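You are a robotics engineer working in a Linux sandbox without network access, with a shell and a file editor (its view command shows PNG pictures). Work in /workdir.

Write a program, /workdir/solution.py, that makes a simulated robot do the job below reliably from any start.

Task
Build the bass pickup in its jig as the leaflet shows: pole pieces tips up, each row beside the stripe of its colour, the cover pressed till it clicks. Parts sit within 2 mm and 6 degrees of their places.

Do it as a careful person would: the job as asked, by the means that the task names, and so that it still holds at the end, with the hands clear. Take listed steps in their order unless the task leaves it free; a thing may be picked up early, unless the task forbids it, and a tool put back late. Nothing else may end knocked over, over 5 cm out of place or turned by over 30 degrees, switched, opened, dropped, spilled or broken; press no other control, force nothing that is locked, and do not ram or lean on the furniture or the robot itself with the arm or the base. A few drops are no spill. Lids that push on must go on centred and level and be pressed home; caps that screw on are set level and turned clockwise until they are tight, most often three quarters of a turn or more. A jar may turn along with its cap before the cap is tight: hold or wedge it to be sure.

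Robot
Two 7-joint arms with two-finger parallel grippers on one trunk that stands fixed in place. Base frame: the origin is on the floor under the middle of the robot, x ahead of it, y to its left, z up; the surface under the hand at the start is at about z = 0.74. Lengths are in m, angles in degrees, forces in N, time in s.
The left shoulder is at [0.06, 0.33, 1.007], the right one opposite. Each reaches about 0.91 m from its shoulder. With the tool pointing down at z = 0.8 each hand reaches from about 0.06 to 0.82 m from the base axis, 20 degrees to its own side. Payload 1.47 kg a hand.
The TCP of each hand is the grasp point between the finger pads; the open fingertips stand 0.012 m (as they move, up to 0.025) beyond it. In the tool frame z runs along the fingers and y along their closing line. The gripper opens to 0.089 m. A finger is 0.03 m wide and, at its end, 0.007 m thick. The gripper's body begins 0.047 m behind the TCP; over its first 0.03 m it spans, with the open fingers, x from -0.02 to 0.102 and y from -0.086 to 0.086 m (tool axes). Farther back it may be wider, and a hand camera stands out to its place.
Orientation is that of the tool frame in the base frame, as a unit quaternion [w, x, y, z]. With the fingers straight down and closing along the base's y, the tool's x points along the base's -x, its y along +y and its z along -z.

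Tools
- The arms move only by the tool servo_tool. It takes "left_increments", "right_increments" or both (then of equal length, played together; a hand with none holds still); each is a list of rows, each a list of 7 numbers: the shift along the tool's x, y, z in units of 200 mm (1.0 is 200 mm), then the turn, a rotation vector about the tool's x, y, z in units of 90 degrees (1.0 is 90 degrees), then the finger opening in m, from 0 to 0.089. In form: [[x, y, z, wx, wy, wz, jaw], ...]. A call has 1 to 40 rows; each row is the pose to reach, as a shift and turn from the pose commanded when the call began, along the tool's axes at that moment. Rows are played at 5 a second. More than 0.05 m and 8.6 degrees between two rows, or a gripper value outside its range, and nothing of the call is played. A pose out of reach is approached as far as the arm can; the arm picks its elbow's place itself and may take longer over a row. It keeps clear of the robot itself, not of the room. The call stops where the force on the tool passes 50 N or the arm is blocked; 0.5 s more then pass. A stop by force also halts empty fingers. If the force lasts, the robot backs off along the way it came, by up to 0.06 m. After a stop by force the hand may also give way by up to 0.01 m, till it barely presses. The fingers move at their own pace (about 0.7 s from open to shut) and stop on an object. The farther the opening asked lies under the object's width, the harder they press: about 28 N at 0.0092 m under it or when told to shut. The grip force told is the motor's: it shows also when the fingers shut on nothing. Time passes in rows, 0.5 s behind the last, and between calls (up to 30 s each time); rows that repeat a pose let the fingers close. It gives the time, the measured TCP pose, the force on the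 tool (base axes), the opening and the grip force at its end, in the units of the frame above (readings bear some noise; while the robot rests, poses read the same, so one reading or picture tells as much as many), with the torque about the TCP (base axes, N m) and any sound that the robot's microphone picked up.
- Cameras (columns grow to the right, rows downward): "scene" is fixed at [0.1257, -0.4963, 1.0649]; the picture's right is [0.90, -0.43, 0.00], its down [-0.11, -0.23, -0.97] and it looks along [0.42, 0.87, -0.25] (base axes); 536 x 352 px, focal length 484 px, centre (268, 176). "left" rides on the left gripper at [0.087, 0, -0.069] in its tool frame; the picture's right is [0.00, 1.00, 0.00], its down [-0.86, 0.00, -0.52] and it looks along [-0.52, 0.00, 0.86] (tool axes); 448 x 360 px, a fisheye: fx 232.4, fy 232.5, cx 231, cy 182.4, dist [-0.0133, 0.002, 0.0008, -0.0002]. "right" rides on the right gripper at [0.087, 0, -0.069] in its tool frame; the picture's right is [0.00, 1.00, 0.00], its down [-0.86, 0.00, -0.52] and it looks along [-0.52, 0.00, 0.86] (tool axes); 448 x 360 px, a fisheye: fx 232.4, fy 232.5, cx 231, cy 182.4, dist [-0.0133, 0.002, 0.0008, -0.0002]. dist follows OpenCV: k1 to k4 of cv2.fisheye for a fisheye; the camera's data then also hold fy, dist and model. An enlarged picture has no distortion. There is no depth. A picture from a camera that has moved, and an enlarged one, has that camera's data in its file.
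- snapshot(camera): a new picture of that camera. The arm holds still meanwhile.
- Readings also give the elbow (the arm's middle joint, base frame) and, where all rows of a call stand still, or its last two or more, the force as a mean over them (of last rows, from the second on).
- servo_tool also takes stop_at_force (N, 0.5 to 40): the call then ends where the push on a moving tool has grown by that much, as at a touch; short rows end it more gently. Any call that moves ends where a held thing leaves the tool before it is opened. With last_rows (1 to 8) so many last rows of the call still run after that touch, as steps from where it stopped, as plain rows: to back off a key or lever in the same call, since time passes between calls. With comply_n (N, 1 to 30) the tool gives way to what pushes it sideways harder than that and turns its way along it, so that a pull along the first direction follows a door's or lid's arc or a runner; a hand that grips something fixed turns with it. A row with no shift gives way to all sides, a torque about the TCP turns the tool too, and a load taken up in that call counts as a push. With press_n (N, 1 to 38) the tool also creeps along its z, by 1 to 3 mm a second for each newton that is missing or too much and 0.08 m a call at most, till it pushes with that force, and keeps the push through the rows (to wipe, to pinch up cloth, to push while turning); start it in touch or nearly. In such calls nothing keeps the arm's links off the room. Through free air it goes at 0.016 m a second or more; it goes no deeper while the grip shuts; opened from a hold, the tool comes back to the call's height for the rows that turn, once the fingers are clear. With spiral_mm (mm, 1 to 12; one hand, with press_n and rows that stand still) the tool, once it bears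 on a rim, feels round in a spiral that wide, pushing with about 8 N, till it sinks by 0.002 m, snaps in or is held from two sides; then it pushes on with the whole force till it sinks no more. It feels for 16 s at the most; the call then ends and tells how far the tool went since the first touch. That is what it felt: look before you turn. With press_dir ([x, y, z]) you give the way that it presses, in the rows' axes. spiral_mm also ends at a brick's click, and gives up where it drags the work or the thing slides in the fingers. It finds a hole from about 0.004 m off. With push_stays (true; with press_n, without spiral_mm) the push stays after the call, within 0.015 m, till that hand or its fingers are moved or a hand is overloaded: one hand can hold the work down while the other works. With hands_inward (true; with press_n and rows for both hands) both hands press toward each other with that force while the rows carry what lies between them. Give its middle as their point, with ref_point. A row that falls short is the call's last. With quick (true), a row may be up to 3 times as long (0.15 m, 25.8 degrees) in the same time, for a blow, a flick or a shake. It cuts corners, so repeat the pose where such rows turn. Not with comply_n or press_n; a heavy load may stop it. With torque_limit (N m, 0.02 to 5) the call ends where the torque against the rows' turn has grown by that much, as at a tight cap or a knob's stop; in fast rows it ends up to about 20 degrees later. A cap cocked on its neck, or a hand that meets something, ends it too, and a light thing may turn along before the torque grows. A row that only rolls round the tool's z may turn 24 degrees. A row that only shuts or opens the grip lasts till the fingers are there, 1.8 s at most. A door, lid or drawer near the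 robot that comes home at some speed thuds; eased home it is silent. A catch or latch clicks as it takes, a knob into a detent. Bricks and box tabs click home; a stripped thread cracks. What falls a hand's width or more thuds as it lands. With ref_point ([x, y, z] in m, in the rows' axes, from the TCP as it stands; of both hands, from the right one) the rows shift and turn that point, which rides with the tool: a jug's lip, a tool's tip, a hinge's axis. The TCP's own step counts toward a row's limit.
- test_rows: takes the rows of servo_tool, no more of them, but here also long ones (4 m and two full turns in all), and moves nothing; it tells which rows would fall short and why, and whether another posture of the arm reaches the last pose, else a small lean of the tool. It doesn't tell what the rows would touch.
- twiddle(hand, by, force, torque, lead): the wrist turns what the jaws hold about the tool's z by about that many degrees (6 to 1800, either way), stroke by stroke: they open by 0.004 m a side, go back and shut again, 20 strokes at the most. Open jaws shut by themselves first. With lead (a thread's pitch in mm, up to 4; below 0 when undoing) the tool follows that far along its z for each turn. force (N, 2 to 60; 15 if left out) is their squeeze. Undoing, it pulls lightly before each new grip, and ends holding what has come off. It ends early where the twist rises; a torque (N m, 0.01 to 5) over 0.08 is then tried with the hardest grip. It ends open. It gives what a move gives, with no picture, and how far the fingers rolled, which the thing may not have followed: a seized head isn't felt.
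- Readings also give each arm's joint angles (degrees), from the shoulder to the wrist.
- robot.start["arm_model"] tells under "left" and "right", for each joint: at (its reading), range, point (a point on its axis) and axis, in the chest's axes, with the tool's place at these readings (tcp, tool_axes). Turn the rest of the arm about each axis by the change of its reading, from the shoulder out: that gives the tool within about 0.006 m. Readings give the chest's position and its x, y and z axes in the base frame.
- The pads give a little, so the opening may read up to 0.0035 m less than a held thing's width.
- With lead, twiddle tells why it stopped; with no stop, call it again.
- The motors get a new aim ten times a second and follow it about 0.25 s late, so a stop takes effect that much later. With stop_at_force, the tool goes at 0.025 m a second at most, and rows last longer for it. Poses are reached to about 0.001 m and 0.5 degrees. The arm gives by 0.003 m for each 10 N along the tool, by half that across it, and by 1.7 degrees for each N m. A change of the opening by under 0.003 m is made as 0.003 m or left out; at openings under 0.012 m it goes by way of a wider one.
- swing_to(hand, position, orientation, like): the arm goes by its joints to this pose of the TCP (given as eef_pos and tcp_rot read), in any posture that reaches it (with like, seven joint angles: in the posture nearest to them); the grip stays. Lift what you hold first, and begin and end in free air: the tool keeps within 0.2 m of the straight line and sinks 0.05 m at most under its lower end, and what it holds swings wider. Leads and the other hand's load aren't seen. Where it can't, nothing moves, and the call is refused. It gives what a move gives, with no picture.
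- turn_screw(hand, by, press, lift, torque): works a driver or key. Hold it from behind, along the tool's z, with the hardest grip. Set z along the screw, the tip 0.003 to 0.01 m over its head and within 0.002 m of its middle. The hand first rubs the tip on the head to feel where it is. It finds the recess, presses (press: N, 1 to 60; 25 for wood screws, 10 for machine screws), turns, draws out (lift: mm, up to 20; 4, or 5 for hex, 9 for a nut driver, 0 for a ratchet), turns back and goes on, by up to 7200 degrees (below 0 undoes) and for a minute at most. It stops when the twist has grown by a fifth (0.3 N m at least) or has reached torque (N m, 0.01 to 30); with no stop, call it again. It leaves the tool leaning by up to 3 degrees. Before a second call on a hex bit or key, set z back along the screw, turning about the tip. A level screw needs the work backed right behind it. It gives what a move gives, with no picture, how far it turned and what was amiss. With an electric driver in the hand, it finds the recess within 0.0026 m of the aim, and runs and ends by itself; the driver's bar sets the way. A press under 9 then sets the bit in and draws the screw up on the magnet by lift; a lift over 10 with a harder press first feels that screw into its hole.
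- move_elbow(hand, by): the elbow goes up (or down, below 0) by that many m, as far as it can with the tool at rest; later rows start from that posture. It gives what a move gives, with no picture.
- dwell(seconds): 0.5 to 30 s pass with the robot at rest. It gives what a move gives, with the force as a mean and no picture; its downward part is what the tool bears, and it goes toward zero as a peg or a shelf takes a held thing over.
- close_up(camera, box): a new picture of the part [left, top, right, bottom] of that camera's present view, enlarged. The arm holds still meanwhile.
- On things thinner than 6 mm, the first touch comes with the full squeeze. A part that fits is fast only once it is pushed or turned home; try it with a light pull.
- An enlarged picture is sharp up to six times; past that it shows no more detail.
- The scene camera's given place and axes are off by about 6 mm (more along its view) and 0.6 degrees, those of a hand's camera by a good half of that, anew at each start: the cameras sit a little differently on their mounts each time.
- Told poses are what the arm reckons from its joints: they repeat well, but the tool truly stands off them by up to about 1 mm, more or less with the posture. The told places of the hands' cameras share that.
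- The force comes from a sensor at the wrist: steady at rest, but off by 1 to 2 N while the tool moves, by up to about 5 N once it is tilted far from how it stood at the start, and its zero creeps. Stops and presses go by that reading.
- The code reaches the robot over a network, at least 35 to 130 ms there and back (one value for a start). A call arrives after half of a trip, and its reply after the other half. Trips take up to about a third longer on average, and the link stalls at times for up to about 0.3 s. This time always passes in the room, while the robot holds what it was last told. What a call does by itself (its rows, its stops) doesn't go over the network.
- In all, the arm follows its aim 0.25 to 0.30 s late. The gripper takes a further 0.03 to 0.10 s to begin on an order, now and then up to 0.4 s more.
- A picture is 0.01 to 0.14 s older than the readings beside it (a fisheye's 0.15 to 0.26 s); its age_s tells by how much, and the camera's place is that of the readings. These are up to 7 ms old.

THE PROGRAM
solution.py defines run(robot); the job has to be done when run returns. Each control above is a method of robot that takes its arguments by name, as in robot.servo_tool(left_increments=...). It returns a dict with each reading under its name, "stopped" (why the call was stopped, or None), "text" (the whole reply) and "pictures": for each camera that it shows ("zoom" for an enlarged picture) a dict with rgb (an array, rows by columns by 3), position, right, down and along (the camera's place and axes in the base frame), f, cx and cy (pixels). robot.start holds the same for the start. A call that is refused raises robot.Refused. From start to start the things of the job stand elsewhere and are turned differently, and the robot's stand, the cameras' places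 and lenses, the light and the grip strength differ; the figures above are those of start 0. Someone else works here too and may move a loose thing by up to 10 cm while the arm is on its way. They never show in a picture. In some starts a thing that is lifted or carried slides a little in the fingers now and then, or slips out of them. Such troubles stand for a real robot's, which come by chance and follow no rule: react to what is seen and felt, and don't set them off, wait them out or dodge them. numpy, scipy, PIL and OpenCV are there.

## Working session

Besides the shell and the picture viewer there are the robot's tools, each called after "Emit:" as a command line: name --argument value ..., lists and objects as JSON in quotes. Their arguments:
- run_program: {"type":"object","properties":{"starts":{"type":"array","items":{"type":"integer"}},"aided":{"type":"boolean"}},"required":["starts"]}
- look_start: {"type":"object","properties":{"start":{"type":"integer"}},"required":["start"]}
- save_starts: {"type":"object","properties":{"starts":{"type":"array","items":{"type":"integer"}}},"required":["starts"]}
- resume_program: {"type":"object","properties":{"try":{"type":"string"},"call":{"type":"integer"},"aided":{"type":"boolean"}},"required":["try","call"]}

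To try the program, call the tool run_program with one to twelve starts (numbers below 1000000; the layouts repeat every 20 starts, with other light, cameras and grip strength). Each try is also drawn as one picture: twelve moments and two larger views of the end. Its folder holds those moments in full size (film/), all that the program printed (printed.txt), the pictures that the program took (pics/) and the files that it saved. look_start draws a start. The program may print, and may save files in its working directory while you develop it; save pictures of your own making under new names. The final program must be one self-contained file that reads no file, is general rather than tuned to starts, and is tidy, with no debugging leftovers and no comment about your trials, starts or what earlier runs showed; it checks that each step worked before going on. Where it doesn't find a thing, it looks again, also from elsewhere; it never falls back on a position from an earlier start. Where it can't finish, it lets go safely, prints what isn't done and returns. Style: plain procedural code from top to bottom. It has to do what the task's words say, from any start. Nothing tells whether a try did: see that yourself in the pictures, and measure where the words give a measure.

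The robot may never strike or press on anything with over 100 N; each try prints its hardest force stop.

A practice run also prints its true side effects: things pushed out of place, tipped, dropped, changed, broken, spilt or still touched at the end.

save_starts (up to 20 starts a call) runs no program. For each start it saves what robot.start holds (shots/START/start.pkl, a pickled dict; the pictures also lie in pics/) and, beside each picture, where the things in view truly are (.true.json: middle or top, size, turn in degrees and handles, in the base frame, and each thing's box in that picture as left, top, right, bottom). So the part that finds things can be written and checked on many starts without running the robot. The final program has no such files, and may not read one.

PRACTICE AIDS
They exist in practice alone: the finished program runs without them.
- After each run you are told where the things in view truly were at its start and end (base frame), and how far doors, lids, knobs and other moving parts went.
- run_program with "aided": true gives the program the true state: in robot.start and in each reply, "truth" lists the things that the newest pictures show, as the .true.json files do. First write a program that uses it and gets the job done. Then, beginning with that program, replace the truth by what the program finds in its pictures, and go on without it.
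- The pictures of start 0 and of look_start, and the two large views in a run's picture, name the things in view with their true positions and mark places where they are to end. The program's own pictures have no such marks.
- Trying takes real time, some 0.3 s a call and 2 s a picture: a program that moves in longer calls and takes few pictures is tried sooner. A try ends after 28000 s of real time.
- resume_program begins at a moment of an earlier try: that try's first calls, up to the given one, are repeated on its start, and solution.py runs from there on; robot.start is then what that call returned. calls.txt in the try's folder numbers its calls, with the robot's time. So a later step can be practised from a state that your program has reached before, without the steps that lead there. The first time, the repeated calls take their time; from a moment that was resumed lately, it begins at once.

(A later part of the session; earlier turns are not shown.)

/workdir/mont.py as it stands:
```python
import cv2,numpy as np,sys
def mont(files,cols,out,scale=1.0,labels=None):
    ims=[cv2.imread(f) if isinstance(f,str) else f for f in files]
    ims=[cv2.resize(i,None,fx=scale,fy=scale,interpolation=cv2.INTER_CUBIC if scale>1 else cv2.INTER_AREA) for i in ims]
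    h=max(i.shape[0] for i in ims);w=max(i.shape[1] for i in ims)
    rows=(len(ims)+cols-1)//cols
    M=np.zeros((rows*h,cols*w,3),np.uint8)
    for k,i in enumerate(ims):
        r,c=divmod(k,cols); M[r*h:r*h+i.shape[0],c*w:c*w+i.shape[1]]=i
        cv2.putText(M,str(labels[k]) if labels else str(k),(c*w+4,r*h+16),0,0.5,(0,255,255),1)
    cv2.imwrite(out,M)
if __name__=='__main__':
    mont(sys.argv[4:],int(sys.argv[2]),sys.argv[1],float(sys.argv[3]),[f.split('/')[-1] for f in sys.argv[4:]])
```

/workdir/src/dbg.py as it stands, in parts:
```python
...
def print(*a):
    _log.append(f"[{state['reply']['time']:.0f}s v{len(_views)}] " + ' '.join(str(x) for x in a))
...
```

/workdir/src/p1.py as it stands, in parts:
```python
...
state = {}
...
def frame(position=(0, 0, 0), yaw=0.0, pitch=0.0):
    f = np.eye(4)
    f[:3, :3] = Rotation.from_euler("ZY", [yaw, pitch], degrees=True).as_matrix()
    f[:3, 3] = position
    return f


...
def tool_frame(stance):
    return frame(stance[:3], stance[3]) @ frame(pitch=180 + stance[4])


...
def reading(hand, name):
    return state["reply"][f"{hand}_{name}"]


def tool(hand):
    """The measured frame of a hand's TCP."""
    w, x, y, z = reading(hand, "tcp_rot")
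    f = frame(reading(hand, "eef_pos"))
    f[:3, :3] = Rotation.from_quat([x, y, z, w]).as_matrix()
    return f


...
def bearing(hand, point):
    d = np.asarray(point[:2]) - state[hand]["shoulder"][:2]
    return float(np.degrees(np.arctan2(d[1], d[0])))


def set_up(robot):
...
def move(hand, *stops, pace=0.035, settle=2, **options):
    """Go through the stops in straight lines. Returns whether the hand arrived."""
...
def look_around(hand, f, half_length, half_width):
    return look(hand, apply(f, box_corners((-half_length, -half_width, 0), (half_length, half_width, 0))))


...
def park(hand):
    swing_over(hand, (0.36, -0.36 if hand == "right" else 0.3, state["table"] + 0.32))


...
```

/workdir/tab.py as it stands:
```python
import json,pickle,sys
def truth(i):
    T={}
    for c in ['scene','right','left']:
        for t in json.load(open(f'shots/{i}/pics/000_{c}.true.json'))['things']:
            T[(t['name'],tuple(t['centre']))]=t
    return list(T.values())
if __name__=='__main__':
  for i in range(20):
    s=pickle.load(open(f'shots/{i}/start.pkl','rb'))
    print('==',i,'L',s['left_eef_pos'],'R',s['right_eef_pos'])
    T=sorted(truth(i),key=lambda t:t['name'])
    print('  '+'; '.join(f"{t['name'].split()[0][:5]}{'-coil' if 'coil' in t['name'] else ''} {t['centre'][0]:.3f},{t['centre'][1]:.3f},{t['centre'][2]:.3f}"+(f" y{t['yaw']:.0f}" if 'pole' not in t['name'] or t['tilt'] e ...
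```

```bash
cd /workdir && cat runs/009_start1/log.txt runs/009_start13/log.txt | cut -c1-420
```

```text
[3s v0]    play right 12 [  0.36    -0.36     1.06   322.7766   0.    ] -> [  0.36    -0.36     1.06   322.7766   0.    ] stopped: None J [9.4, -35.7, -11.0, 132.7, -6.3, 82.7, -141.8] F [0.3, -0.2, -0.3]
[5s v0]    play left 9 [  0.45    0.22    1.04  319.237   0.   ] -> [  0.45    0.22    1.04  319.237   0.   ] stopped: None J [-43.2, -23.8, 49.6, 119.1, 18.1, 77.6, 138.9] F [0.2, 0.0, -0.1]
[8s v1]    play left 11 [  0.5841   0.1294   0.8512 270.       0.    ] -> [  0.5524   0.1543   0.8978 281.7706   0.6223] stopped: stopped in row 8 (left hand): the arm was blocked (forearm on something outside); the commanded pose is now the measured one J [-27.5, 22.6, 52.8, 109.5, -21.3, 58.9, 136.4] F [0.0, 0.0, -0.1]
[11s v2]    play left 17 [  0.5341   0.1694   0.8812 180.       0.    ] -> [  0.5438   0.1601   0.8936 228.667    0.9871] stopped: stopped in row 9 (left hand): the arm was blocked (forearm on something outside); the commanded pose is now the measured one J [-37.4, 24.4, 63.0, 113.5, -27.0, 57.2, 87.3] F [0.2, -0.2, 0.0]
[12s v3]    play left 20 [ 0.5988  0.1713  0.8644 77.8622  0.3063] -> [  0.5447   0.1605   0.8946 225.1725   1.5696] stopped: stopped in row 2 (left hand): the arm was blocked (forearm on something outside); the commanded pose is now the measured one J [-37.7, 24.3, 63.4, 113.6, -27.7, 57.1, 84.2] F [0.2, 0.0, -0.1]
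[13s v4]    play left 21 [ 0.5841  0.1894  0.8512 90.     20.    ] -> [  0.5469   0.1631   0.8959 222.3417   2.4932] stopped: stopped in row 2 (left hand): the arm was blocked (forearm on something outside); the commanded pose is now the measured one J [-37.7, 24.3, 63.4, 113.4, -28.6, 57.3, 81.9] F [-0.5, 0.2, -0.4]
[15s v5]    play left 21 [  0.5841   0.1994   0.8612  90.     -15.    ] -> [  0.548    0.1639   0.8971 219.042    2.4988] stopped: stopped in row 2 (left hand): the arm was blocked (forearm on something outside); the commanded pose is now the measured one J [-35.2, 22.1, 60.0, 113.6, -25.7, 56.2, 76.4] F [-0.2, -0.2, 0.1]
[16s v6]    play left 20 [ 0.5841  0.1894  0.8212 90.      0.    ] -> [  0.5532   0.1676   0.8913 203.6831   2.6335] stopped: stopped in row 4 (left hand): the arm was blocked (forearm on something outside); the commanded pose is now the measured one J [-36.4, 24.4, 61.2, 113.2, -28.4, 56.1, 62.2] F [0.1, 0.0, -0.1]
[16s v7] real 21 views 7
[3s v0]    play right 12 [  0.36    -0.36     1.06   316.3759   0.    ] -> [  0.36    -0.36     1.06   316.3759   0.    ] stopped: None J [22.3, -37.8, -20.0, 132.4, -12.1, 83.8, -129.0] F [-0.3, 0.2, -0.2]
[5s v0]    play left 9 [  0.45     0.22     1.04   319.2624   0.    ] -> [  0.45     0.22     1.04   319.2624   0.    ] stopped: None J [-43.7, -24.0, 49.7, 119.0, 18.8, 77.8, 138.5] F [0.2, 0.1, 0.0]
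[8s v1]    play left 8 [  0.55     0.12     1.04   311.8113   0.    ] -> [  0.55     0.12     1.04   311.8113   0.    ] stopped: None J [-31.1, 21.5, 66.0, 91.1, -19.8, 80.4, 168.6] F [0.3, 0.1, 0.1]
[9s v2]    play left 9 [  0.5297   0.132    0.8512 270.       0.    ] -> [  0.5409   0.127    0.9553 292.8435   0.6997] stopped: stopped in row 5 (left hand): the arm was blocked (forearm on something outside); the commanded pose is now the measured one J [-36.3, 25.3, 69.2, 104.1, -25.6, 69.2, 153.8] F [0.2, -0.1, 0.0]
[11s v3]    play left 18 [  0.4797   0.172    0.8812 180.       0.    ] -> [  0.5309   0.1261   0.949  276.318    0.9352] stopped: stopped in row 4 (left hand): the arm was blocked (forearm on something outside); the commanded pose is now the measured one J [-37.0, 21.1, 68.4, 108.2, -22.9, 65.5, 136.3] F [0.2, 0.0, 0.0]
[13s v4]    play left 20 [  0.5528   0.1563   0.8931 124.1363   0.4008] -> [  0.5341   0.1298   0.9419 252.5906   1.355 ] stopped: stopped in row 5 (left hand): the arm was blocked (forearm on something outside); the commanded pose is now the measured one J [-39.1, 24.8, 71.4, 108.2, -27.3, 66.0, 115.0] F [0.1, -0.1, 0.3]
[14s v5]    play left 20 [ 0.53    0.189   0.8555 97.7424 19.1121] -> [  0.5335   0.1316   0.9401 245.3968   2.5213] stopped: stopped in row 3 (left hand): the arm was blocked (forearm on something outside); the commanded pose is now the measured one J [-39.6, 24.7, 72.1, 108.9, -28.7, 65.7, 108.8] F [-1.1, -0.4, 0.5]
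[16s v6]    play left 24 [  0.5297   0.202    0.8612  90.     -15.    ] -> [  0.5346   0.1314   0.9419 242.155    2.437 ] stopped: stopped in row 2 (left hand): the arm was blocked (forearm on something outside); the commanded pose is now the measured one J [-36.4, 21.2, 67.3, 109.0, -24.6, 64.3, 102.7] F [0.3, 0.0, 0.0]
[17s v7]    play left 23 [ 0.5297  0.192   0.8212 90.      0.    ] -> [  0.534    0.1405   0.9249 215.6351   2.6101] stopped: stopped in row 5 (left hand): the arm was blocked (forearm on something outside); the commanded pose is now the measured one J [-41.7, 24.4, 72.0, 112.2, -29.1, 61.7, 78.5] F [0.2, 0.0, 0.0]
[17s v8] jig [528.9062 169.8382 735.0278] -89.59125700360127 corr [-1.3406 -8.8633 12.8137] [-0.1463  0.2972 -0.3219]
[19s v8]    play left 19 [ 0.4889  0.3298  0.9638 90.      0.    ] -> [  0.5323   0.1459   0.9239 211.933    2.8023] stopped: stopped in row 2 (left hand): the arm was blocked (forearm on something outside); the commanded pose is now the measured one J [-43.9, 24.1, 73.5, 113.4, -29.2, 61.0, 74.4] F [0.2, 0.0, 0.0]
[19s v8] False [0. 0. 0.]
[20s v10]    play left 18 [ 0.4889  0.1598  0.9638 90.     10.    ] -> [  0.5276   0.14     0.928  203.5684   3.307 ] stopped: stopped in row 3 (left hand): the arm was blocked (forearm on something outside); the commanded pose is now the measured one J [-45.4, 23.9, 75.9, 114.0, -29.7, 61.2, 67.4] F [0.1, -0.1, 0.0]
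[20s v10] False [0. 0. 0.]
[21s v12]    play left 17 [ 0.4889 -0.0902  0.9638 90.     10.    ] -> [  0.5269   0.1315   0.9297 197.0419   4.0706] stopped: stopped in row 3 (left hand): the arm was blocked (forearm on something outside); the commanded pose is now the measured one J [-44.9, 24.5, 76.7, 114.0, -31.0, 60.9, 62.6] F [0.2, 0.0, 0.0]
[21s v12] False [0. 0. 0.]
[21s v14] real 30 views 14
```

View /workdir/runs/009_start1/film.png

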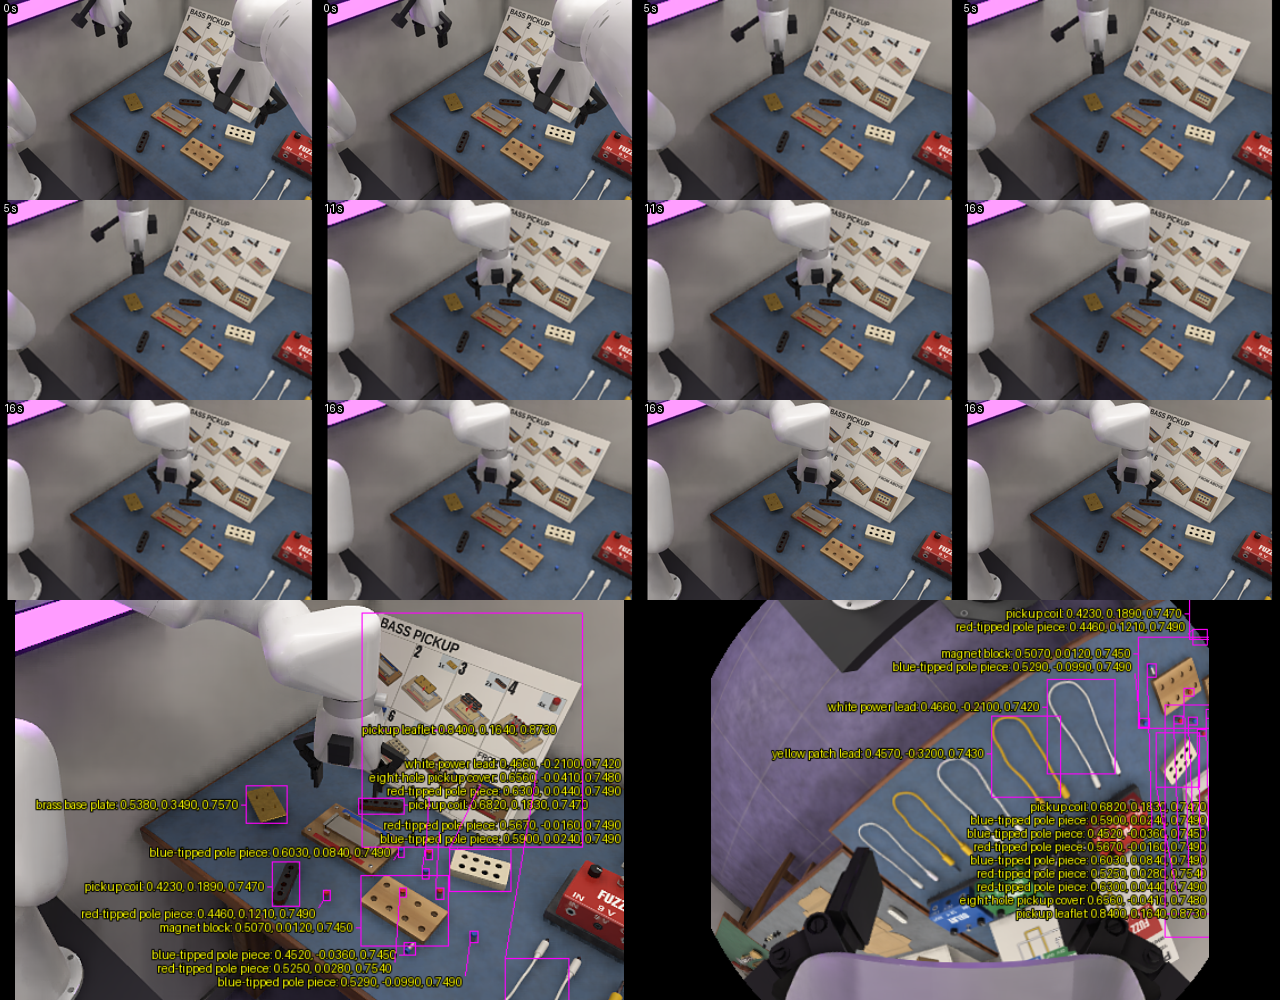

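```bash
cd /workdir && python -c "
import pickle,numpy as np
for s in range(20):
    d=pickle.load(open(f'shots/{s}/start.pkl','rb'))
    print(s, d['left_joint angles'], d['left_elbow'], d['left_eef_pos'], d['chest position'], d['right_eef_pos'])
import pprint
pprint.pprint(d['arm_model']['left'],width=200)
"; python tab.py | head -5
```

```text
0 [-57.1, -23.0, 27.5, 122.2, 10.7, 78.7, 146.2] [0.0409, 0.257, 1.295] [0.4046, 0.4811, 1.0553] [0.0, 0.0001, 1.0069] [0.5046, -0.0059, 1.0052]
1 [-57.6, -23.7, 46.9, 115.7, 17.4, 81.5, 164.1] [0.0468, 0.2381, 1.29] [0.4623, 0.3316, 1.065] [-0.0, 0.0001, 1.0071] [0.4539, -0.0887, 1.0351]
2 [19.4, -26.8, -4.3, 124.2, -2.0, 82.6, -164.2] [-0.0189, 0.3621, 1.2919] [0.3909, 0.2485, 1.0779] [0.0001, 0.0001, 1.0072] [0.3844, -0.0742, 1.0749]
3 [19.1, -27.7, -4.5, 128.8, -2.1, 78.9, -164.5] [-0.0239, 0.363, 1.2912] [0.3886, 0.2516, 1.0539] [-0.0001, -0.0001, 1.007] [0.46, -0.0456, 1.0228]
4 [-55.7, -35.4, 40.3, 125.4, 22.3, 83.5, 156.2] [0.0109, 0.1978, 1.269] [0.4114, 0.3406, 1.0549] [-0.0001, 0.0, 1.0071] [0.3883, -0.0497, 1.0819]
5 [30.2, -17.3, -8.1, 127.4, -2.5, 69.8, -156.6] [0.0311, 0.355, 1.302] [0.422, 0.1902, 1.0096] [-0.0001, 0.0001, 1.0071] [0.3801, -0.0933, 1.0903]
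6 [-29.1, -10.7, 13.9, 116.9, 2.6, 73.5, 163.8] [0.062, 0.3169, 1.304] [0.4729, 0.4328, 1.0346] [0.0, -0.0, 1.007] [0.489, -0.0742, 1.0896]
7 [25.2, -21.6, -5.7, 123.3, -2.2, 78.2, -159.7] [0.0077, 0.3599, 1.2992] [0.41, 0.2148, 1.0575] [-0.0001, -0.0, 1.007] [0.4424, -0.1361, 1.0572]
8 [23.0, -15.5, -13.5, 122.5, -3.8, 72.6, -168.9] [0.038, 0.3528, 1.303] [0.4569, 0.2763, 1.0279] [0.0, -0.0, 1.007] [0.4569, -0.0753, 1.0317]
9 [-64.5, -44.7, 39.0, 132.9, 26.5, 85.2, 143.0] [0.014, 0.156, 1.2439] [0.3725, 0.3825, 1.0378] [0.0001, -0.0001, 1.0069] [0.4626, 0.0146, 1.0502]
10 [-21.8, -14.4, 15.1, 114.8, 3.8, 79.2, 172.1] [0.043, 0.308, 1.3032] [0.4661, 0.3623, 1.0683] [-0.0, -0.0001, 1.007] [0.486, -0.1233, 1.017]
11 [34.6, -14.9, -23.2, 122.9, -6.1, 71.0, -165.9] [0.048, 0.363, 1.3029] [0.4622, 0.2675, 1.017] [0.0001, 0.0001, 1.0071] [0.4497, -0.1086, 0.9896]
12 [-58.2, -20.9, 39.8, 116.9, 13.4, 79.7, 157.2] [0.053, 0.2551, 1.295] [0.4531, 0.4041, 1.0614] [-0.0001, -0.0001, 1.007] [0.3905, -0.0283, 1.0909]
13 [-57.2, -26.1, 46.4, 114.2, 18.6, 84.7, 164.3] [0.0399, 0.2279, 1.2861] [0.4548, 0.3186, 1.0812] [-0.0, -0.0001, 1.0069] [0.3841, -0.0775, 1.0795]
14 [-30.5, -18.0, 5.0, 123.4, 1.6, 74.5, 153.9] [0.027, 0.3047, 1.3019] [0.411, 0.4916, 1.0381] [-0.0001, 0.0001, 1.007] [0.3907, -0.0278, 1.0856]
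15 [-61.5, -43.5, 30.1, 129.8, 20.1, 89.6, 141.1] [0.0029, 0.169, 1.2509] [0.3456, 0.4109, 1.0739] [0.0, 0.0001, 1.0069] [0.4625, -0.0064, 1.0788]
16 [-57.9, -35.3, 43.4, 123.7, 23.5, 84.1, 157.1] [0.017, 0.194, 1.268] [0.4196, 0.3303, 1.0565] [0.0, -0.0002, 1.0069] [0.4615, -0.0303, 1.0389]
17 [-41.6, -11.1, 21.6, 124.6, 4.4, 65.8, 157.8] [0.0661, 0.31, 1.304] [0.4578, 0.4631, 0.9873] [0.0, 0.0001, 1.0069] [0.4626, 0.0142, 1.0608]
18 [-59.8, -33.7, 52.8, 130.3, 27.3, 73.7, 159.5] [0.0278, 0.1911, 1.2681] [0.4367, 0.3067, 0.9909] [-0.0001, 0.0, 1.0069] [0.532, -0.0753, 1.0334]
19 [-31.0, -25.9, 23.1, 131.6, 10.4, 72.7, 166.9] [-0.0019, 0.2691, 1.2921] [0.4159, 0.3521, 1.0159] [0.0, 0.0, 1.0072] [0.5282, -0.0882, 1.0086]
{'at': [-30.97, -25.86, 23.07, 131.58, 10.35, 72.7, 166.93],
 'axis': [[0.0, 0.0, -1.0], [-0.5146, 0.8574, 0.0], [0.374, 0.2245, -0.8998], [-0.1712, 0.9703, 0.1709], [-0.9301, -0.2164, 0.2969], [-0.2268, 0.9739, -0.0007], [-0.0006, 0.0005, 1.0]],
 'point': [[0.06, 0.33, 0.0], [0.06, 0.33, 0.0], [-0.0496, 0.2642, 0.2636], [-0.0017, 0.269, 0.2847], [0.342, 0.3347, 0.2558], [0.342, 0.3347, 0.2558], [0.4161, 0.3519, 0.1589]],
 'range': [[-175.0, 175.0], [-116.0, 118.0], [-175.0, 175.0], [-3.0, 181.0], [-175.0, 175.0], [-95.0, 178.0], [-175.0, 175.0]],
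 'slides': [False, False, False, False, False, False, False],
 'tcp': [0.4162, 0.3518, 0.0091],
 'tool_axes': [[-1.0, -0.0007, -0.0006], [-0.0007, 1.0, -0.0005], [0.0006, -0.0005, -1.0]]}
== 0 L [0.4046, 0.4811, 1.0553] R [0.5046, -0.0059, 1.0052]
  blue- 0.419,0.119,0.749; blue- 0.556,0.087,0.749; blue- 0.491,0.195,0.749; blue- 0.469,0.004,0.749; brass 0.514,0.484,0.757 y-110; eight 0.667,0.084,0.748 y157; magne 0.498,0.100,0.745 y-90; picku-coil 0.689,0.319,0.747 y-158; picku-coil 0.441,0.296,0.747 y8; red-t 0.436,0.248,0.749; red-t 0.608,-0.040,0.749; red-t 0.655,0.172,0.749; red-t 0.431,0.084,0.749
== 1 L [0.4623, 0.3316, 1.065] R [0.4539, -0.0887, 1.0351]
  blue- 0.590,0.024,0.749; blue- 0.452,-0.036,0.745 y-92 TILT90; blue- 0.603,0.084,0.749; blue- 0.529,-0.099,0.749; brass 0.538,0.349,0.757 y-117; eight 0.656,-0.041,0.748 y-72; magne 0.507,0.012,0.745 y-90; picku-coil 0.682,0.183,0.747 y-57; picku-coil 0.423,0.189,0.747 y-155; red-t 0.446,0.121,0.749; red-t 0.567,-0.016,0.749; red-t 0.525,0.028,0.754; red-t 0.630,0.044,0.749
== 2 L [0.3909, 0.2485, 1.0779] R [0.3844, -0.0742, 1.0749]
```

```bash
cd /workdir && cat > src/t3.py <<'EOF'

def swing(hand, stance):
    f = tool_frame(stance)
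    x, y, z, w = Rotation.from_matrix(f[:3, :3]).as_quat()
    joints = list(reading(hand, "joint angles"))
    turn = bearing(hand, stance)
    sign = 1 if hand == "left" else -1
    like = [-turn, joints[1], 0, joints[3], 0, joints[5], stance[3] - turn - 180]
    r = state["reply"] = state["robot"].swing_to(hand=hand, position=[float(v) for v in stance[:3]], orientation=[w, x, y, z], like=[float(v) for v in like])
    state[hand].update(stance=np.array(stance, float), command=tool_frame(stance), samples=np.ones(3))
    print('swing', np.round(stance, 3), np.round(like), r['left_joint angles'], r['left_elbow'], tool(hand)[:3, 3] - stance[:3], r['text'][:100].replace('\n', ' '))

def run(robot):
    set_up(robot)
    park('right')
    s = state['left']['stance']
    swing('left', np.array([0.45, 0.22, 1.04, 90, 0]))
    for st in [(0.58, 0.13, 0.86, 270, 0), (0.53, 0.17, 0.88, 180, 0), (0.55, 0.17, 0.86, 10, 0), (0.58, 0.19, 0.85, 90, 20), (0.58, 0.2, 0.86, 90, -15),
               (0.45, -0.05, 0.85, 90, 0), (0.58, 0.17, 0.82, 90, 0), (0.45, -0.05, 0.85, 200, 0), (0.58, 0.17, 0.82, 90, 0), (0.35, 0.1, 0.82, 10, 0), (0.58, 0.17, 0.82, 90, 0), (0.65, 0.0, 0.82, 30, 0), (0.58, 0.17, 0.82, 90, 0), (0.42, 0.35, 0.82, 180, 0), (0.58, 0.17, 0.82, 90, 0),
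               (0.35, 0.1, 0.82, 280, 0), (0.58, 0.17, 0.82, 90, 0)]:
        ok = move('left', st)
        r = state['reply']
        print(st, ok, r['left_joint angles'], r['left_elbow'])
        if not ok: break
    swing('left', state['left']['stance'])
    swing('left', np.array([0.45, -0.05, 0.85, 200, 0]))
    swing('left', np.array([0.58, 0.17, 0.85, 90, 0]))
EOF
cat src/p1.py src/t3.py src/dbg.py > solution.py
```

```text
(no output)
```

Emit:
run_program --starts '[1]'

```text
start 1: the program ran to its end; ended at 82 s after 26 calls; force stops 0; side effects: none; picture: runs/010_start1/film.png
truly, at the start (base frame, m): brass base plate middle [0.538, 0.349, 0.757], turned -117.0 degrees; pickup coil middle [0.682, 0.183, 0.747], turned -57.0 degrees; pickup coil middle [0.423, 0.189, 0.747], turned -155.0 degrees; red-tipped pole piece middle [0.446, 0.121, 0.749], turned 42.0 degrees; blue-tipped pole piece middle [0.59, 0.024, 0.749], turned 47.0 degrees; blue-tipped pole piece middle [0.452, -0.036, 0.745], turned -92.0 degrees; red-tipped pole piece middle [0.567, -0.016, 0.749], turned 21.0 degrees; blue-tipped pole piece middle [0.603, 0.084, 0.749], turned -84.0 degrees; red-tipped pole piece middle [0.525, 0.028, 0.754], turned -90.0 degrees; red-tipped pole piece middle [0.63, 0.044, 0.749], turned 103.0 degrees; blue-tipped pole piece middle [0.529, -0.099, 0.749], turned 168.0 degrees; eight-hole pickup cover middle [0.656, -0.041, 0.748], turned -72.0 degrees; magnet block middle [0.507, 0.012, 0.745], turned -90.0 degrees; white power lead middle [0.466, -0.21, 0.742]; white power plug middle [0.577, -0.186, 0.745], turned 90.0 degrees; white power plug middle [0.577, -0.234, 0.745], turned 90.0 degrees
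truly, at the end (base frame, m): brass base plate middle [0.538, 0.349, 0.757], turned -117.0 degrees; pickup coil middle [0.682, 0.183, 0.747], turned -57.0 degrees; pickup coil middle [0.423, 0.189, 0.747], turned -155.0 degrees; red-tipped pole piece middle [0.446, 0.121, 0.749], turned 42.0 degrees; blue-tipped pole piece middle [0.59, 0.024, 0.749], turned 47.0 degrees; blue-tipped pole piece middle [0.452, -0.036, 0.745], turned -92.0 degrees; red-tipped pole piece middle [0.567, -0.016, 0.749], turned 21.0 degrees; blue-tipped pole piece middle [0.603, 0.084, 0.749], turned -84.0 degrees; red-tipped pole piece middle [0.525, 0.028, 0.754], turned -90.0 degrees; red-tipped pole piece middle [0.63, 0.044, 0.749], turned 103.0 degrees; blue-tipped pole piece middle [0.529, -0.099, 0.749], turned 168.0 degrees; eight-hole pickup cover middle [0.656, -0.041, 0.748], turned -72.0 degrees; magnet block middle [0.507, 0.012, 0.745], turned -90.0 degrees; pickup leaflet middle [0.84, 0.164, 0.873], turned -93.0 degrees; yellow patch lead middle [0.457, -0.32, 0.743]; white power lead middle [0.466, -0.21, 0.742]
```

```bash
cd /workdir && cat runs/010_start1/log.txt | cut -c1-420
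```

```text
[8s v0] swing [ 0.45  0.22  1.04 90.    0.  ] [ 16. -24.   0. 116.   0.  82. -74.] [20.7, -14.4, -4.5, 119.9, -1.0, 74.3, -73.3] [0.0411, 0.342, 1.3041] [-0.0001  0.0002  0.    ] time: 8.4 left_eef_pos: [0.4499, 0.2202, 1.04] left_tcp_rot: [0.001, 0.707, -0.707, 0.001] left_wris
[15s v0] (0.58, 0.13, 0.86, 270, 0) True [29.0, 23.2, -8.8, 105.0, 4.2, 51.8, 108.5] [0.207, 0.258, 1.2561]
[18s v0] (0.53, 0.17, 0.88, 180, 0) True [17.0, 10.9, 1.9, 118.7, -0.5, 50.3, 19.2] [0.1619, 0.2971, 1.2849]
[24s v0] (0.55, 0.17, 0.86, 10, 0) True [-1.4, 16.9, 20.7, 115.4, -7.6, 48.9, -146.6] [0.193, 0.3151, 1.273]
[27s v0] (0.58, 0.19, 0.85, 90, 20) True [-4.9, 20.1, 14.6, 114.2, 21.1, 45.2, -96.0] [0.209, 0.3291, 1.2651]
[29s v0] (0.58, 0.2, 0.86, 90, -15) True [15.6, 22.9, 4.1, 104.9, -18.5, 58.7, -59.9] [0.2148, 0.2829, 1.2571]
[32s v0] (0.45, -0.05, 0.85, 90, 0) True [29.0, 22.8, 16.8, 108.1, -8.1, 50.4, -40.2] [0.192, 0.2388, 1.2578]
[35s v0] (0.58, 0.17, 0.82, 90, 0) True [10.0, 24.9, 7.6, 109.7, -4.3, 45.9, -70.0] [0.2271, 0.293, 1.2511]
[39s v0] (0.45, -0.05, 0.85, 200, 0) True [45.5, 21.9, -1.3, 108.4, 0.5, 49.8, 63.8] [0.1711, 0.218, 1.2589]
[43s v0] (0.58, 0.17, 0.82, 90, 0) True [8.5, 25.1, 9.3, 109.6, -5.3, 46.0, -69.4] [0.2278, 0.296, 1.25]
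[46s v0] (0.35, 0.1, 0.82, 10, 0) True [11.2, -4.2, 27.6, 148.7, 3.1, 34.8, -133.6] [0.08, 0.3011, 1.303]
[49s v0] (0.58, 0.17, 0.82, 90, 0) True [7.7, 25.0, 10.2, 109.9, -5.8, 45.7, -69.1] [0.2282, 0.2983, 1.251]
[52s v0] (0.65, 0.0, 0.82, 30, 0) True [17.7, 52.3, 19.2, 65.7, -16.5, 64.7, -112.7] [0.3048, 0.2342, 1.1469]
[54s v0] (0.58, 0.17, 0.82, 90, 0) True [8.4, 24.8, 9.5, 110.0, -5.6, 45.6, -69.0] [0.2268, 0.297, 1.251]
[58s v0] (0.42, 0.35, 0.82, 180, 0) True [1.6, -5.3, -4.8, 150.6, -0.7, 34.5, -2.7] [0.0849, 0.3339, 1.304]
[61s v0] (0.58, 0.17, 0.82, 90, 0) True [8.1, 24.9, 9.8, 109.9, -5.7, 45.6, -69.2] [0.2271, 0.2969, 1.251]
[68s v0] (0.35, 0.1, 0.82, 280, 0) True [34.0, -3.7, 4.4, 148.7, 0.5, 34.7, 137.8] [0.085, 0.308, 1.3031]
[75s v0] (0.58, 0.17, 0.82, 90, 0) True [10.4, 24.8, 7.3, 110.0, -4.5, 45.6, -70.0] [0.2261, 0.2931, 1.251]
[76s v0] swing [ 0.58  0.17  0.82 90.    0.  ] [ 17.  25.   0. 110.   0.  46. -73.] [15.8, 24.6, 1.5, 110.0, -1.0, 45.4, -72.4] [0.223, 0.2829, 1.252] [-0.0002  0.     -0.0004] time: 75.5 left_eef_pos: [0.5798, 0.17, 0.8196] left_tcp_rot: [0.001, -0.706, 0.708, 0.001] left_wri
[79s v0] swing [  0.45  -0.05   0.85 200.     0.  ] [ 44.  25.   0. 110.   0.  45.  64.] [47.5, 21.8, -3.5, 108.6, 1.6, 49.7, 63.2] [0.1691, 0.216, 1.26] [-0.0003 -0.0002  0.    ] time: 79.0 left_eef_pos: [0.4497, -0.0502, 0.85] left_tcp_rot: [-0.001, 0.985, 0.174, 0.001] left_wr
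[82s v0] swing [ 0.58  0.17  0.85 90.    0.  ] [ 17.  22.   0. 109.   0.  50. -73.] [15.7, 21.6, 1.4, 108.9, -0.4, 49.4, -72.8] [0.21, 0.2862, 1.26] [ 0.      0.0004 -0.0001] time: 82.4 left_eef_pos: [0.58, 0.1704, 0.8499] left_tcp_rot: [-0.001, -0.707, 0.707, -0.001] left_w
[82s v0] real 81 views 0
```

```bash
cd /workdir && cat tab.py | head -30; python - <<'EOF'
import json,glob
from tab import truth
t=truth(1)
seen=set()
for o in t:
    n=o['name']
    if n in seen: continue
    seen.add(n); print({k:v for k,v in o.items() if k not in('box','in_picture')})
EOF
```

```text
import json,pickle,sys
def truth(i):
    T={}
    for c in ['scene','right','left']:
        for t in json.load(open(f'shots/{i}/pics/000_{c}.true.json'))['things']:
            T[(t['name'],tuple(t['centre']))]=t
    return list(T.values())
if __name__=='__main__':
  for i in range(20):
    s=pickle.load(open(f'shots/{i}/start.pkl','rb'))
    print('==',i,'L',s['left_eef_pos'],'R',s['right_eef_pos'])
    T=sorted(truth(i),key=lambda t:t['name'])
    print('  '+'; '.join(f"{t['name'].split()[0][:5]}{'-coil' if 'coil' in t['name'] else ''} {t['centre'][0]:.3f},{t['centre'][1]:.3f},{t['centre'][2]:.3f}"+(f" y{t['yaw']:.0f}" if 'pole' not in t['name'] or t['tilt'] else '')+(f" TILT{t['tilt']}" if t['tilt'] else '') for t in T if any(k in t['name'] for k in ['pole','pickup','brass','magnet','jig'])))
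{'name': 'brass base plate', 'centre': [0.538, 0.349, 0.757], 'size': [0.094, 0.052, 0.011], 'yaw': -117.0, 'tilt': 0, 'foot_top_z': [0.752, 0.763]}
{'name': 'pickup coil', 'centre': [0.682, 0.183, 0.747], 'size': [0.088, 0.023, 0.014], 'yaw': -57.0, 'tilt': 0, 'foot_top_z': [0.74, 0.754]}
{'name': 'red-tipped pole piece', 'centre': [0.446, 0.121, 0.749], 'size': [0.01, 0.01, 0.018], 'yaw': 42.0, 'tilt': 0, 'foot_top_z': [0.74, 0.757]}
{'name': 'blue-tipped pole piece', 'centre': [0.59, 0.024, 0.749], 'size': [0.01, 0.01, 0.018], 'yaw': 47.0, 'tilt': 0, 'foot_top_z': [0.74, 0.757]}
{'name': 'eight-hole pickup cover', 'centre': [0.656, -0.041, 0.748], 'size': [0.093, 0.051, 0.016], 'yaw': -72.0, 'tilt': 0, 'foot_top_z': [0.74, 0.756]}
{'name': 'magnet block', 'centre': [0.507, 0.012, 0.745], 'size': [0.12, 0.072, 0.011], 'yaw': -90.0, 'tilt': 0, 'foot_top_z': [0.74, 0.751]}
{'name': 'white power lead', 'centre': [0.466, -0.21, 0.742], 'corners': [[0.399, -0.19, 0.742], [0.397, -0.232, 0.742], [0.556, -0.234, 0.745], [0.556, -0.186, 0.745]], 'top_z': 0.745}
{'name': 'white power plug', 'centre': [0.577, -0.186, 0.745], 'size': [0.011, 0.011, 0.046], 'yaw': 90.0, 'tilt': 90, 'foot_top_z': [0.74, 0.751]}
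```

```bash
cd /workdir && python mont.py tmp/m.png 6 0.6 $(for s in 5 14 17; do ls runs/008_start$s/pics/*zoom.png | tail -6; done)
```

```text
(no output)
```

View /workdir/tmp/m.png

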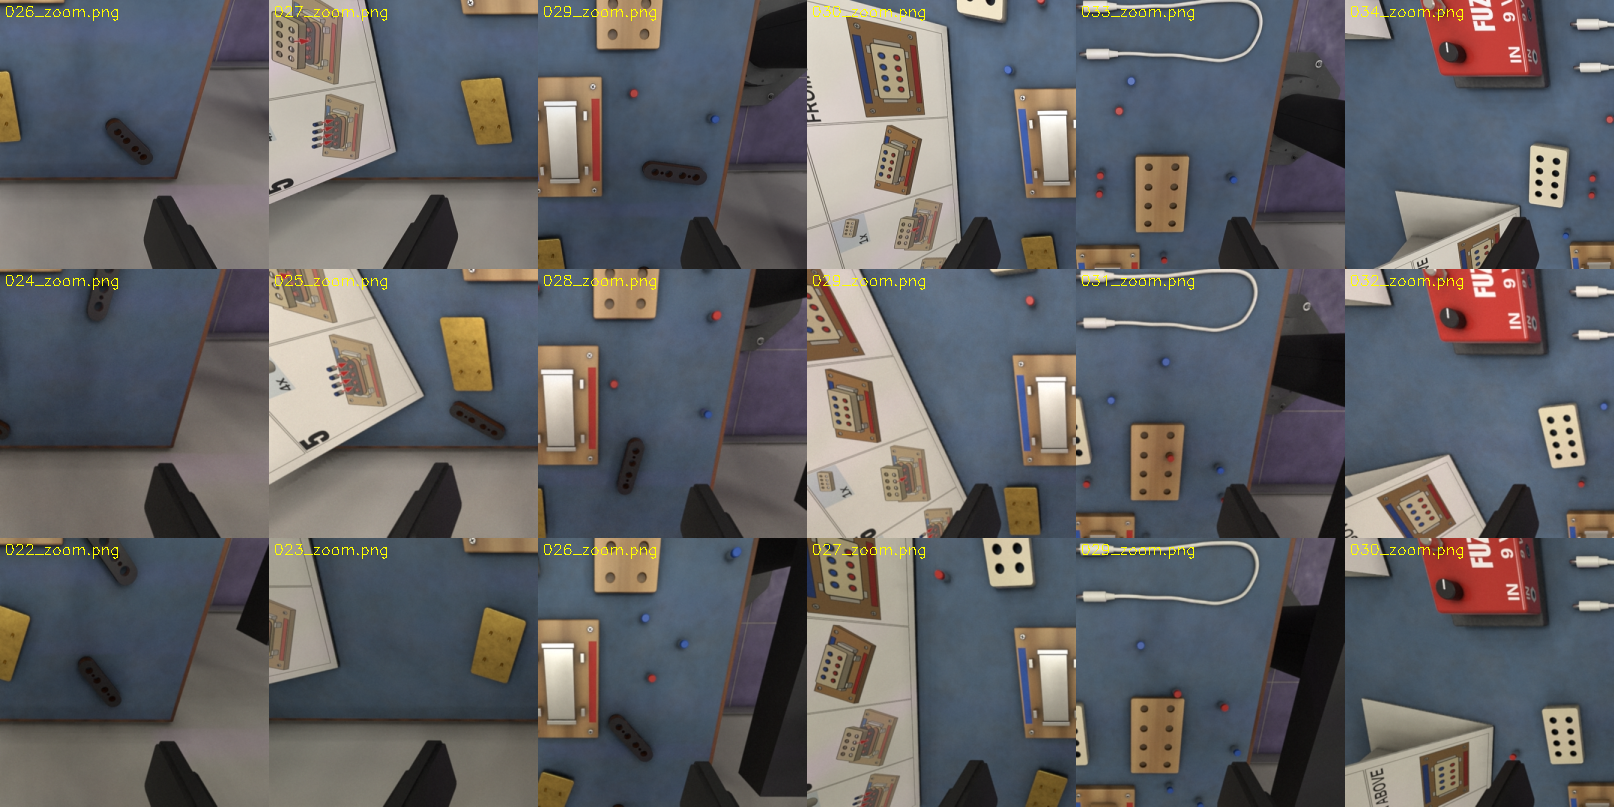

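```bash
cd /workdir && cat > src/t3.py <<'EOF'

def swing(hand, stance):
    f = tool_frame(stance)
    x, y, z, w = Rotation.from_matrix(f[:3, :3]).as_quat()
    turn = bearing(hand, stance)
    like = [40 - turn, 20, -45, 110, 15, 70, stance[3] - turn - 180]
    r = state["reply"] = state["robot"].swing_to(hand=hand, position=[float(v) for v in stance[:3]], orientation=[w, x, y, z], like=[float(v) for v in like])
    state[hand].update(stance=np.array(stance, float), command=tool_frame(stance), samples=np.ones(3))
    print('swing', np.round(stance, 3), np.round(like), r['left_joint angles'], r['left_elbow'], tool(hand)[:3, 3] - stance[:3], r['text'][-200:].replace('\n', ' '))

def run(robot):
    set_up(robot)
    park('right')
    swing('left', np.array([0.52, 0.17, 1.0, 90, 0]))
    for st in [(0.58, 0.17, 0.83, 90, 0), (0.45, -0.05, 0.85, 90, 0), 'look', (0.45, 0.01, 0.84, 90, 0), 'look', (0.42, -0.036, 0.84, 180, 0), 'look', (0.452, -0.036, 0.81, 180, 0), 'look', (0.58, 0.17, 0.83, 90, 0), (0.28, 0.1, 0.83, 10, 0), (0.58, 0.17, 0.83, 90, 0), (0.67, 0.0, 0.83, 30, 0), (0.58, 0.17, 0.83, 90, 0), (0.42, 0.40, 0.83, 90, 0), (0.62, 0.40, 0.83, 90, 0), (0.30, 0.40, 0.83, 90, 0), (0.58, 0.17, 0.83, 90, 0),
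               (0.28, 0.1, 0.83, 280, 0), (0.58, 0.17, 0.83, 90, 0)]:
        if st == 'look':
            look_around('left', frame([0.452, -0.036, 0.745]), 0.04, 0.04)
            continue
        ok = move('left', st)
        r = state['reply']
        print(st, ok, r['left_joint angles'], r['left_elbow'], 'roll-j7', round(st[3] - bearing('left', st) - 180 - r['left_joint angles'][6]))
        if st[1] > 0.35: robot.snapshot(camera='scene')
        if not ok: break
EOF
cat src/p1.py src/t3.py src/dbg.py > solution.py
```

```text
(no output)
```

Emit:
run_program --starts '[1]'

```text
start 1: the program ran to its end; ended at 37 s after 18 calls; force stops 0; side effects: none; picture: runs/011_start1/film.png
truly, at the start (base frame, m): brass base plate middle [0.538, 0.349, 0.757], turned -117.0 degrees; pickup coil middle [0.682, 0.183, 0.747], turned -57.0 degrees; pickup coil middle [0.423, 0.189, 0.747], turned -155.0 degrees; red-tipped pole piece middle [0.446, 0.121, 0.749], turned 42.0 degrees; blue-tipped pole piece middle [0.59, 0.024, 0.749], turned 47.0 degrees; blue-tipped pole piece middle [0.452, -0.036, 0.745], turned -92.0 degrees; red-tipped pole piece middle [0.567, -0.016, 0.749], turned 21.0 degrees; blue-tipped pole piece middle [0.603, 0.084, 0.749], turned -84.0 degrees; red-tipped pole piece middle [0.525, 0.028, 0.754], turned -90.0 degrees; red-tipped pole piece middle [0.63, 0.044, 0.749], turned 103.0 degrees; blue-tipped pole piece middle [0.529, -0.099, 0.749], turned 168.0 degrees; eight-hole pickup cover middle [0.656, -0.041, 0.748], turned -72.0 degrees; magnet block middle [0.507, 0.012, 0.745], turned -90.0 degrees; white power lead middle [0.466, -0.21, 0.742]; white power plug middle [0.577, -0.186, 0.745],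 turned 90.0 degrees; white power plug middle [0.577, -0.234, 0.745], turned 90.0 degrees
truly, at the end (base frame, m): brass base plate middle [0.538, 0.349, 0.757], turned -117.0 degrees; pickup coil middle [0.682, 0.183, 0.747], turned -57.0 degrees; pickup coil middle [0.423, 0.189, 0.747], turned -155.0 degrees; red-tipped pole piece middle [0.446, 0.121, 0.749], turned 42.0 degrees; blue-tipped pole piece middle [0.59, 0.024, 0.749], turned 47.0 degrees; blue-tipped pole piece middle [0.452, -0.036, 0.745], turned -92.0 degrees; red-tipped pole piece middle [0.567, -0.016, 0.749], turned 21.0 degrees; blue-tipped pole piece middle [0.603, 0.084, 0.749], turned -84.0 degrees; red-tipped pole piece middle [0.525, 0.028, 0.754], turned -90.0 degrees; red-tipped pole piece middle [0.63, 0.044, 0.749], turned 103.0 degrees; blue-tipped pole piece middle [0.529, -0.099, 0.749], turned 168.0 degrees; eight-hole pickup cover middle [0.656, -0.041, 0.748], turned -72.0 degrees; yellow patch lead middle [0.457, -0.32, 0.743]; white power lead middle [0.466, -0.21, 0.742]; yellow patch plug middle [0.567, -0.344, 0.747], turned 90.0 degrees; yellow patch plug middle [0.567, -0.296, 0.747], turned 90.0 degrees
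```

```bash
cd /workdir && cat runs/011_start1/log.txt | cut -c1-420; python mont.py tmp/m.png 4 0.8 runs/011_start1/pics/*zoom.png $(ls runs/011_start1/pics/*scene.png | tail -3)
```

```text
[8s v0] swing [ 0.52  0.17  1.   90.    0.  ] [ 59.  20. -45. 110.  15.  70. -71.] [65.3, 3.2, -47.4, 108.9, 2.8, 68.9, -73.1] [0.1171, 0.299, 1.2981] [0.0002 0.0002 0.0001] int angles: [9.3, -35.6, -10.9, 132.7, -6.3, 82.7, -141.4] right_elbow: [-0.0649, -0.3611, 1.275] chest position: [-0.0, 0.0001, 1.0071] chest axes: [[1.0, 0.0, 0.0], [0.0, 1.0, 0.0], [0.0, 0.0, 1.0]]
[11s v0] (0.58, 0.17, 0.83, 90, 0) True [54.9, 30.8, -42.5, 108.6, 26.8, 50.9, -91.0] [0.1941, 0.2011, 1.239] roll-j7 18
[13s v0] (0.45, -0.05, 0.85, 90, 0) True [79.9, 27.6, -39.9, 107.7, 21.6, 52.6, -60.3] [0.123, 0.1671, 1.248] roll-j7 15
[15s v1] (0.45, 0.01, 0.84, 90, 0) True [78.8, 21.3, -41.6, 118.2, 18.9, 47.2, -64.0] [0.122, 0.1961, 1.2661] roll-j7 13
[18s v2] (0.42, -0.036, 0.84, 180, 0) True [97.7, 30.4, -57.3, 115.2, 32.7, 52.1, 22.8] [0.081, 0.153, 1.2451] roll-j7 23
[20s v3] (0.452, -0.036, 0.81, 180, 0) True [89.0, 36.8, -51.6, 110.3, 37.1, 51.3, 18.3] [0.1049, 0.1289, 1.2218] roll-j7 25
[23s v4] (0.58, 0.17, 0.83, 90, 0) True [52.7, 29.7, -39.7, 108.7, 24.0, 50.2, -89.0] [0.1962, 0.207, 1.2408] roll-j7 16
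[26s v4] (0.28, 0.1, 0.83, 10, 0) True [73.7, -17.2, -29.3, 157.9, -13.5, 37.8, -113.6] [0.0732, 0.3781, 1.3] roll-j7 -10
[30s v4] (0.58, 0.17, 0.83, 90, 0) True [52.2, 29.6, -39.2, 108.6, 24.0, 50.4, -89.2] [0.197, 0.2081, 1.242] roll-j7 16
[32s v4] (0.67, 0.0, 0.83, 30, 0) True [38.6, 57.0, -20.1, 55.7, 17.8, 70.1, -128.8] [0.284, 0.1739, 1.125] roll-j7 7
[35s v4] (0.58, 0.17, 0.83, 90, 0) True [52.3, 29.4, -39.2, 108.9, 24.1, 49.9, -89.2] [0.196, 0.208, 1.2422] roll-j7 16
[37s v4]    play left 11 [ 0.42  0.4   0.83 90.    0.  ] -> [ 0.4319  0.3805  0.8279 89.5953 -0.1614] stopped: stopped in row 10 (left hand): the arm was blocked (forearm on something outside); the commanded pose is now the measured one J [49.5, -7.1, -57.9, 146.9, -10.2, 37.4, -90.4] F [0.1, -0.1, -0.1]
[37s v4] (0.42, 0.4, 0.83, 90, 0) False [49.5, -7.1, -57.9, 146.9, -10.2, 37.4, -90.4] [0.088, 0.3649, 1.301] roll-j7 -11
[37s v4] real 37 views 4
```

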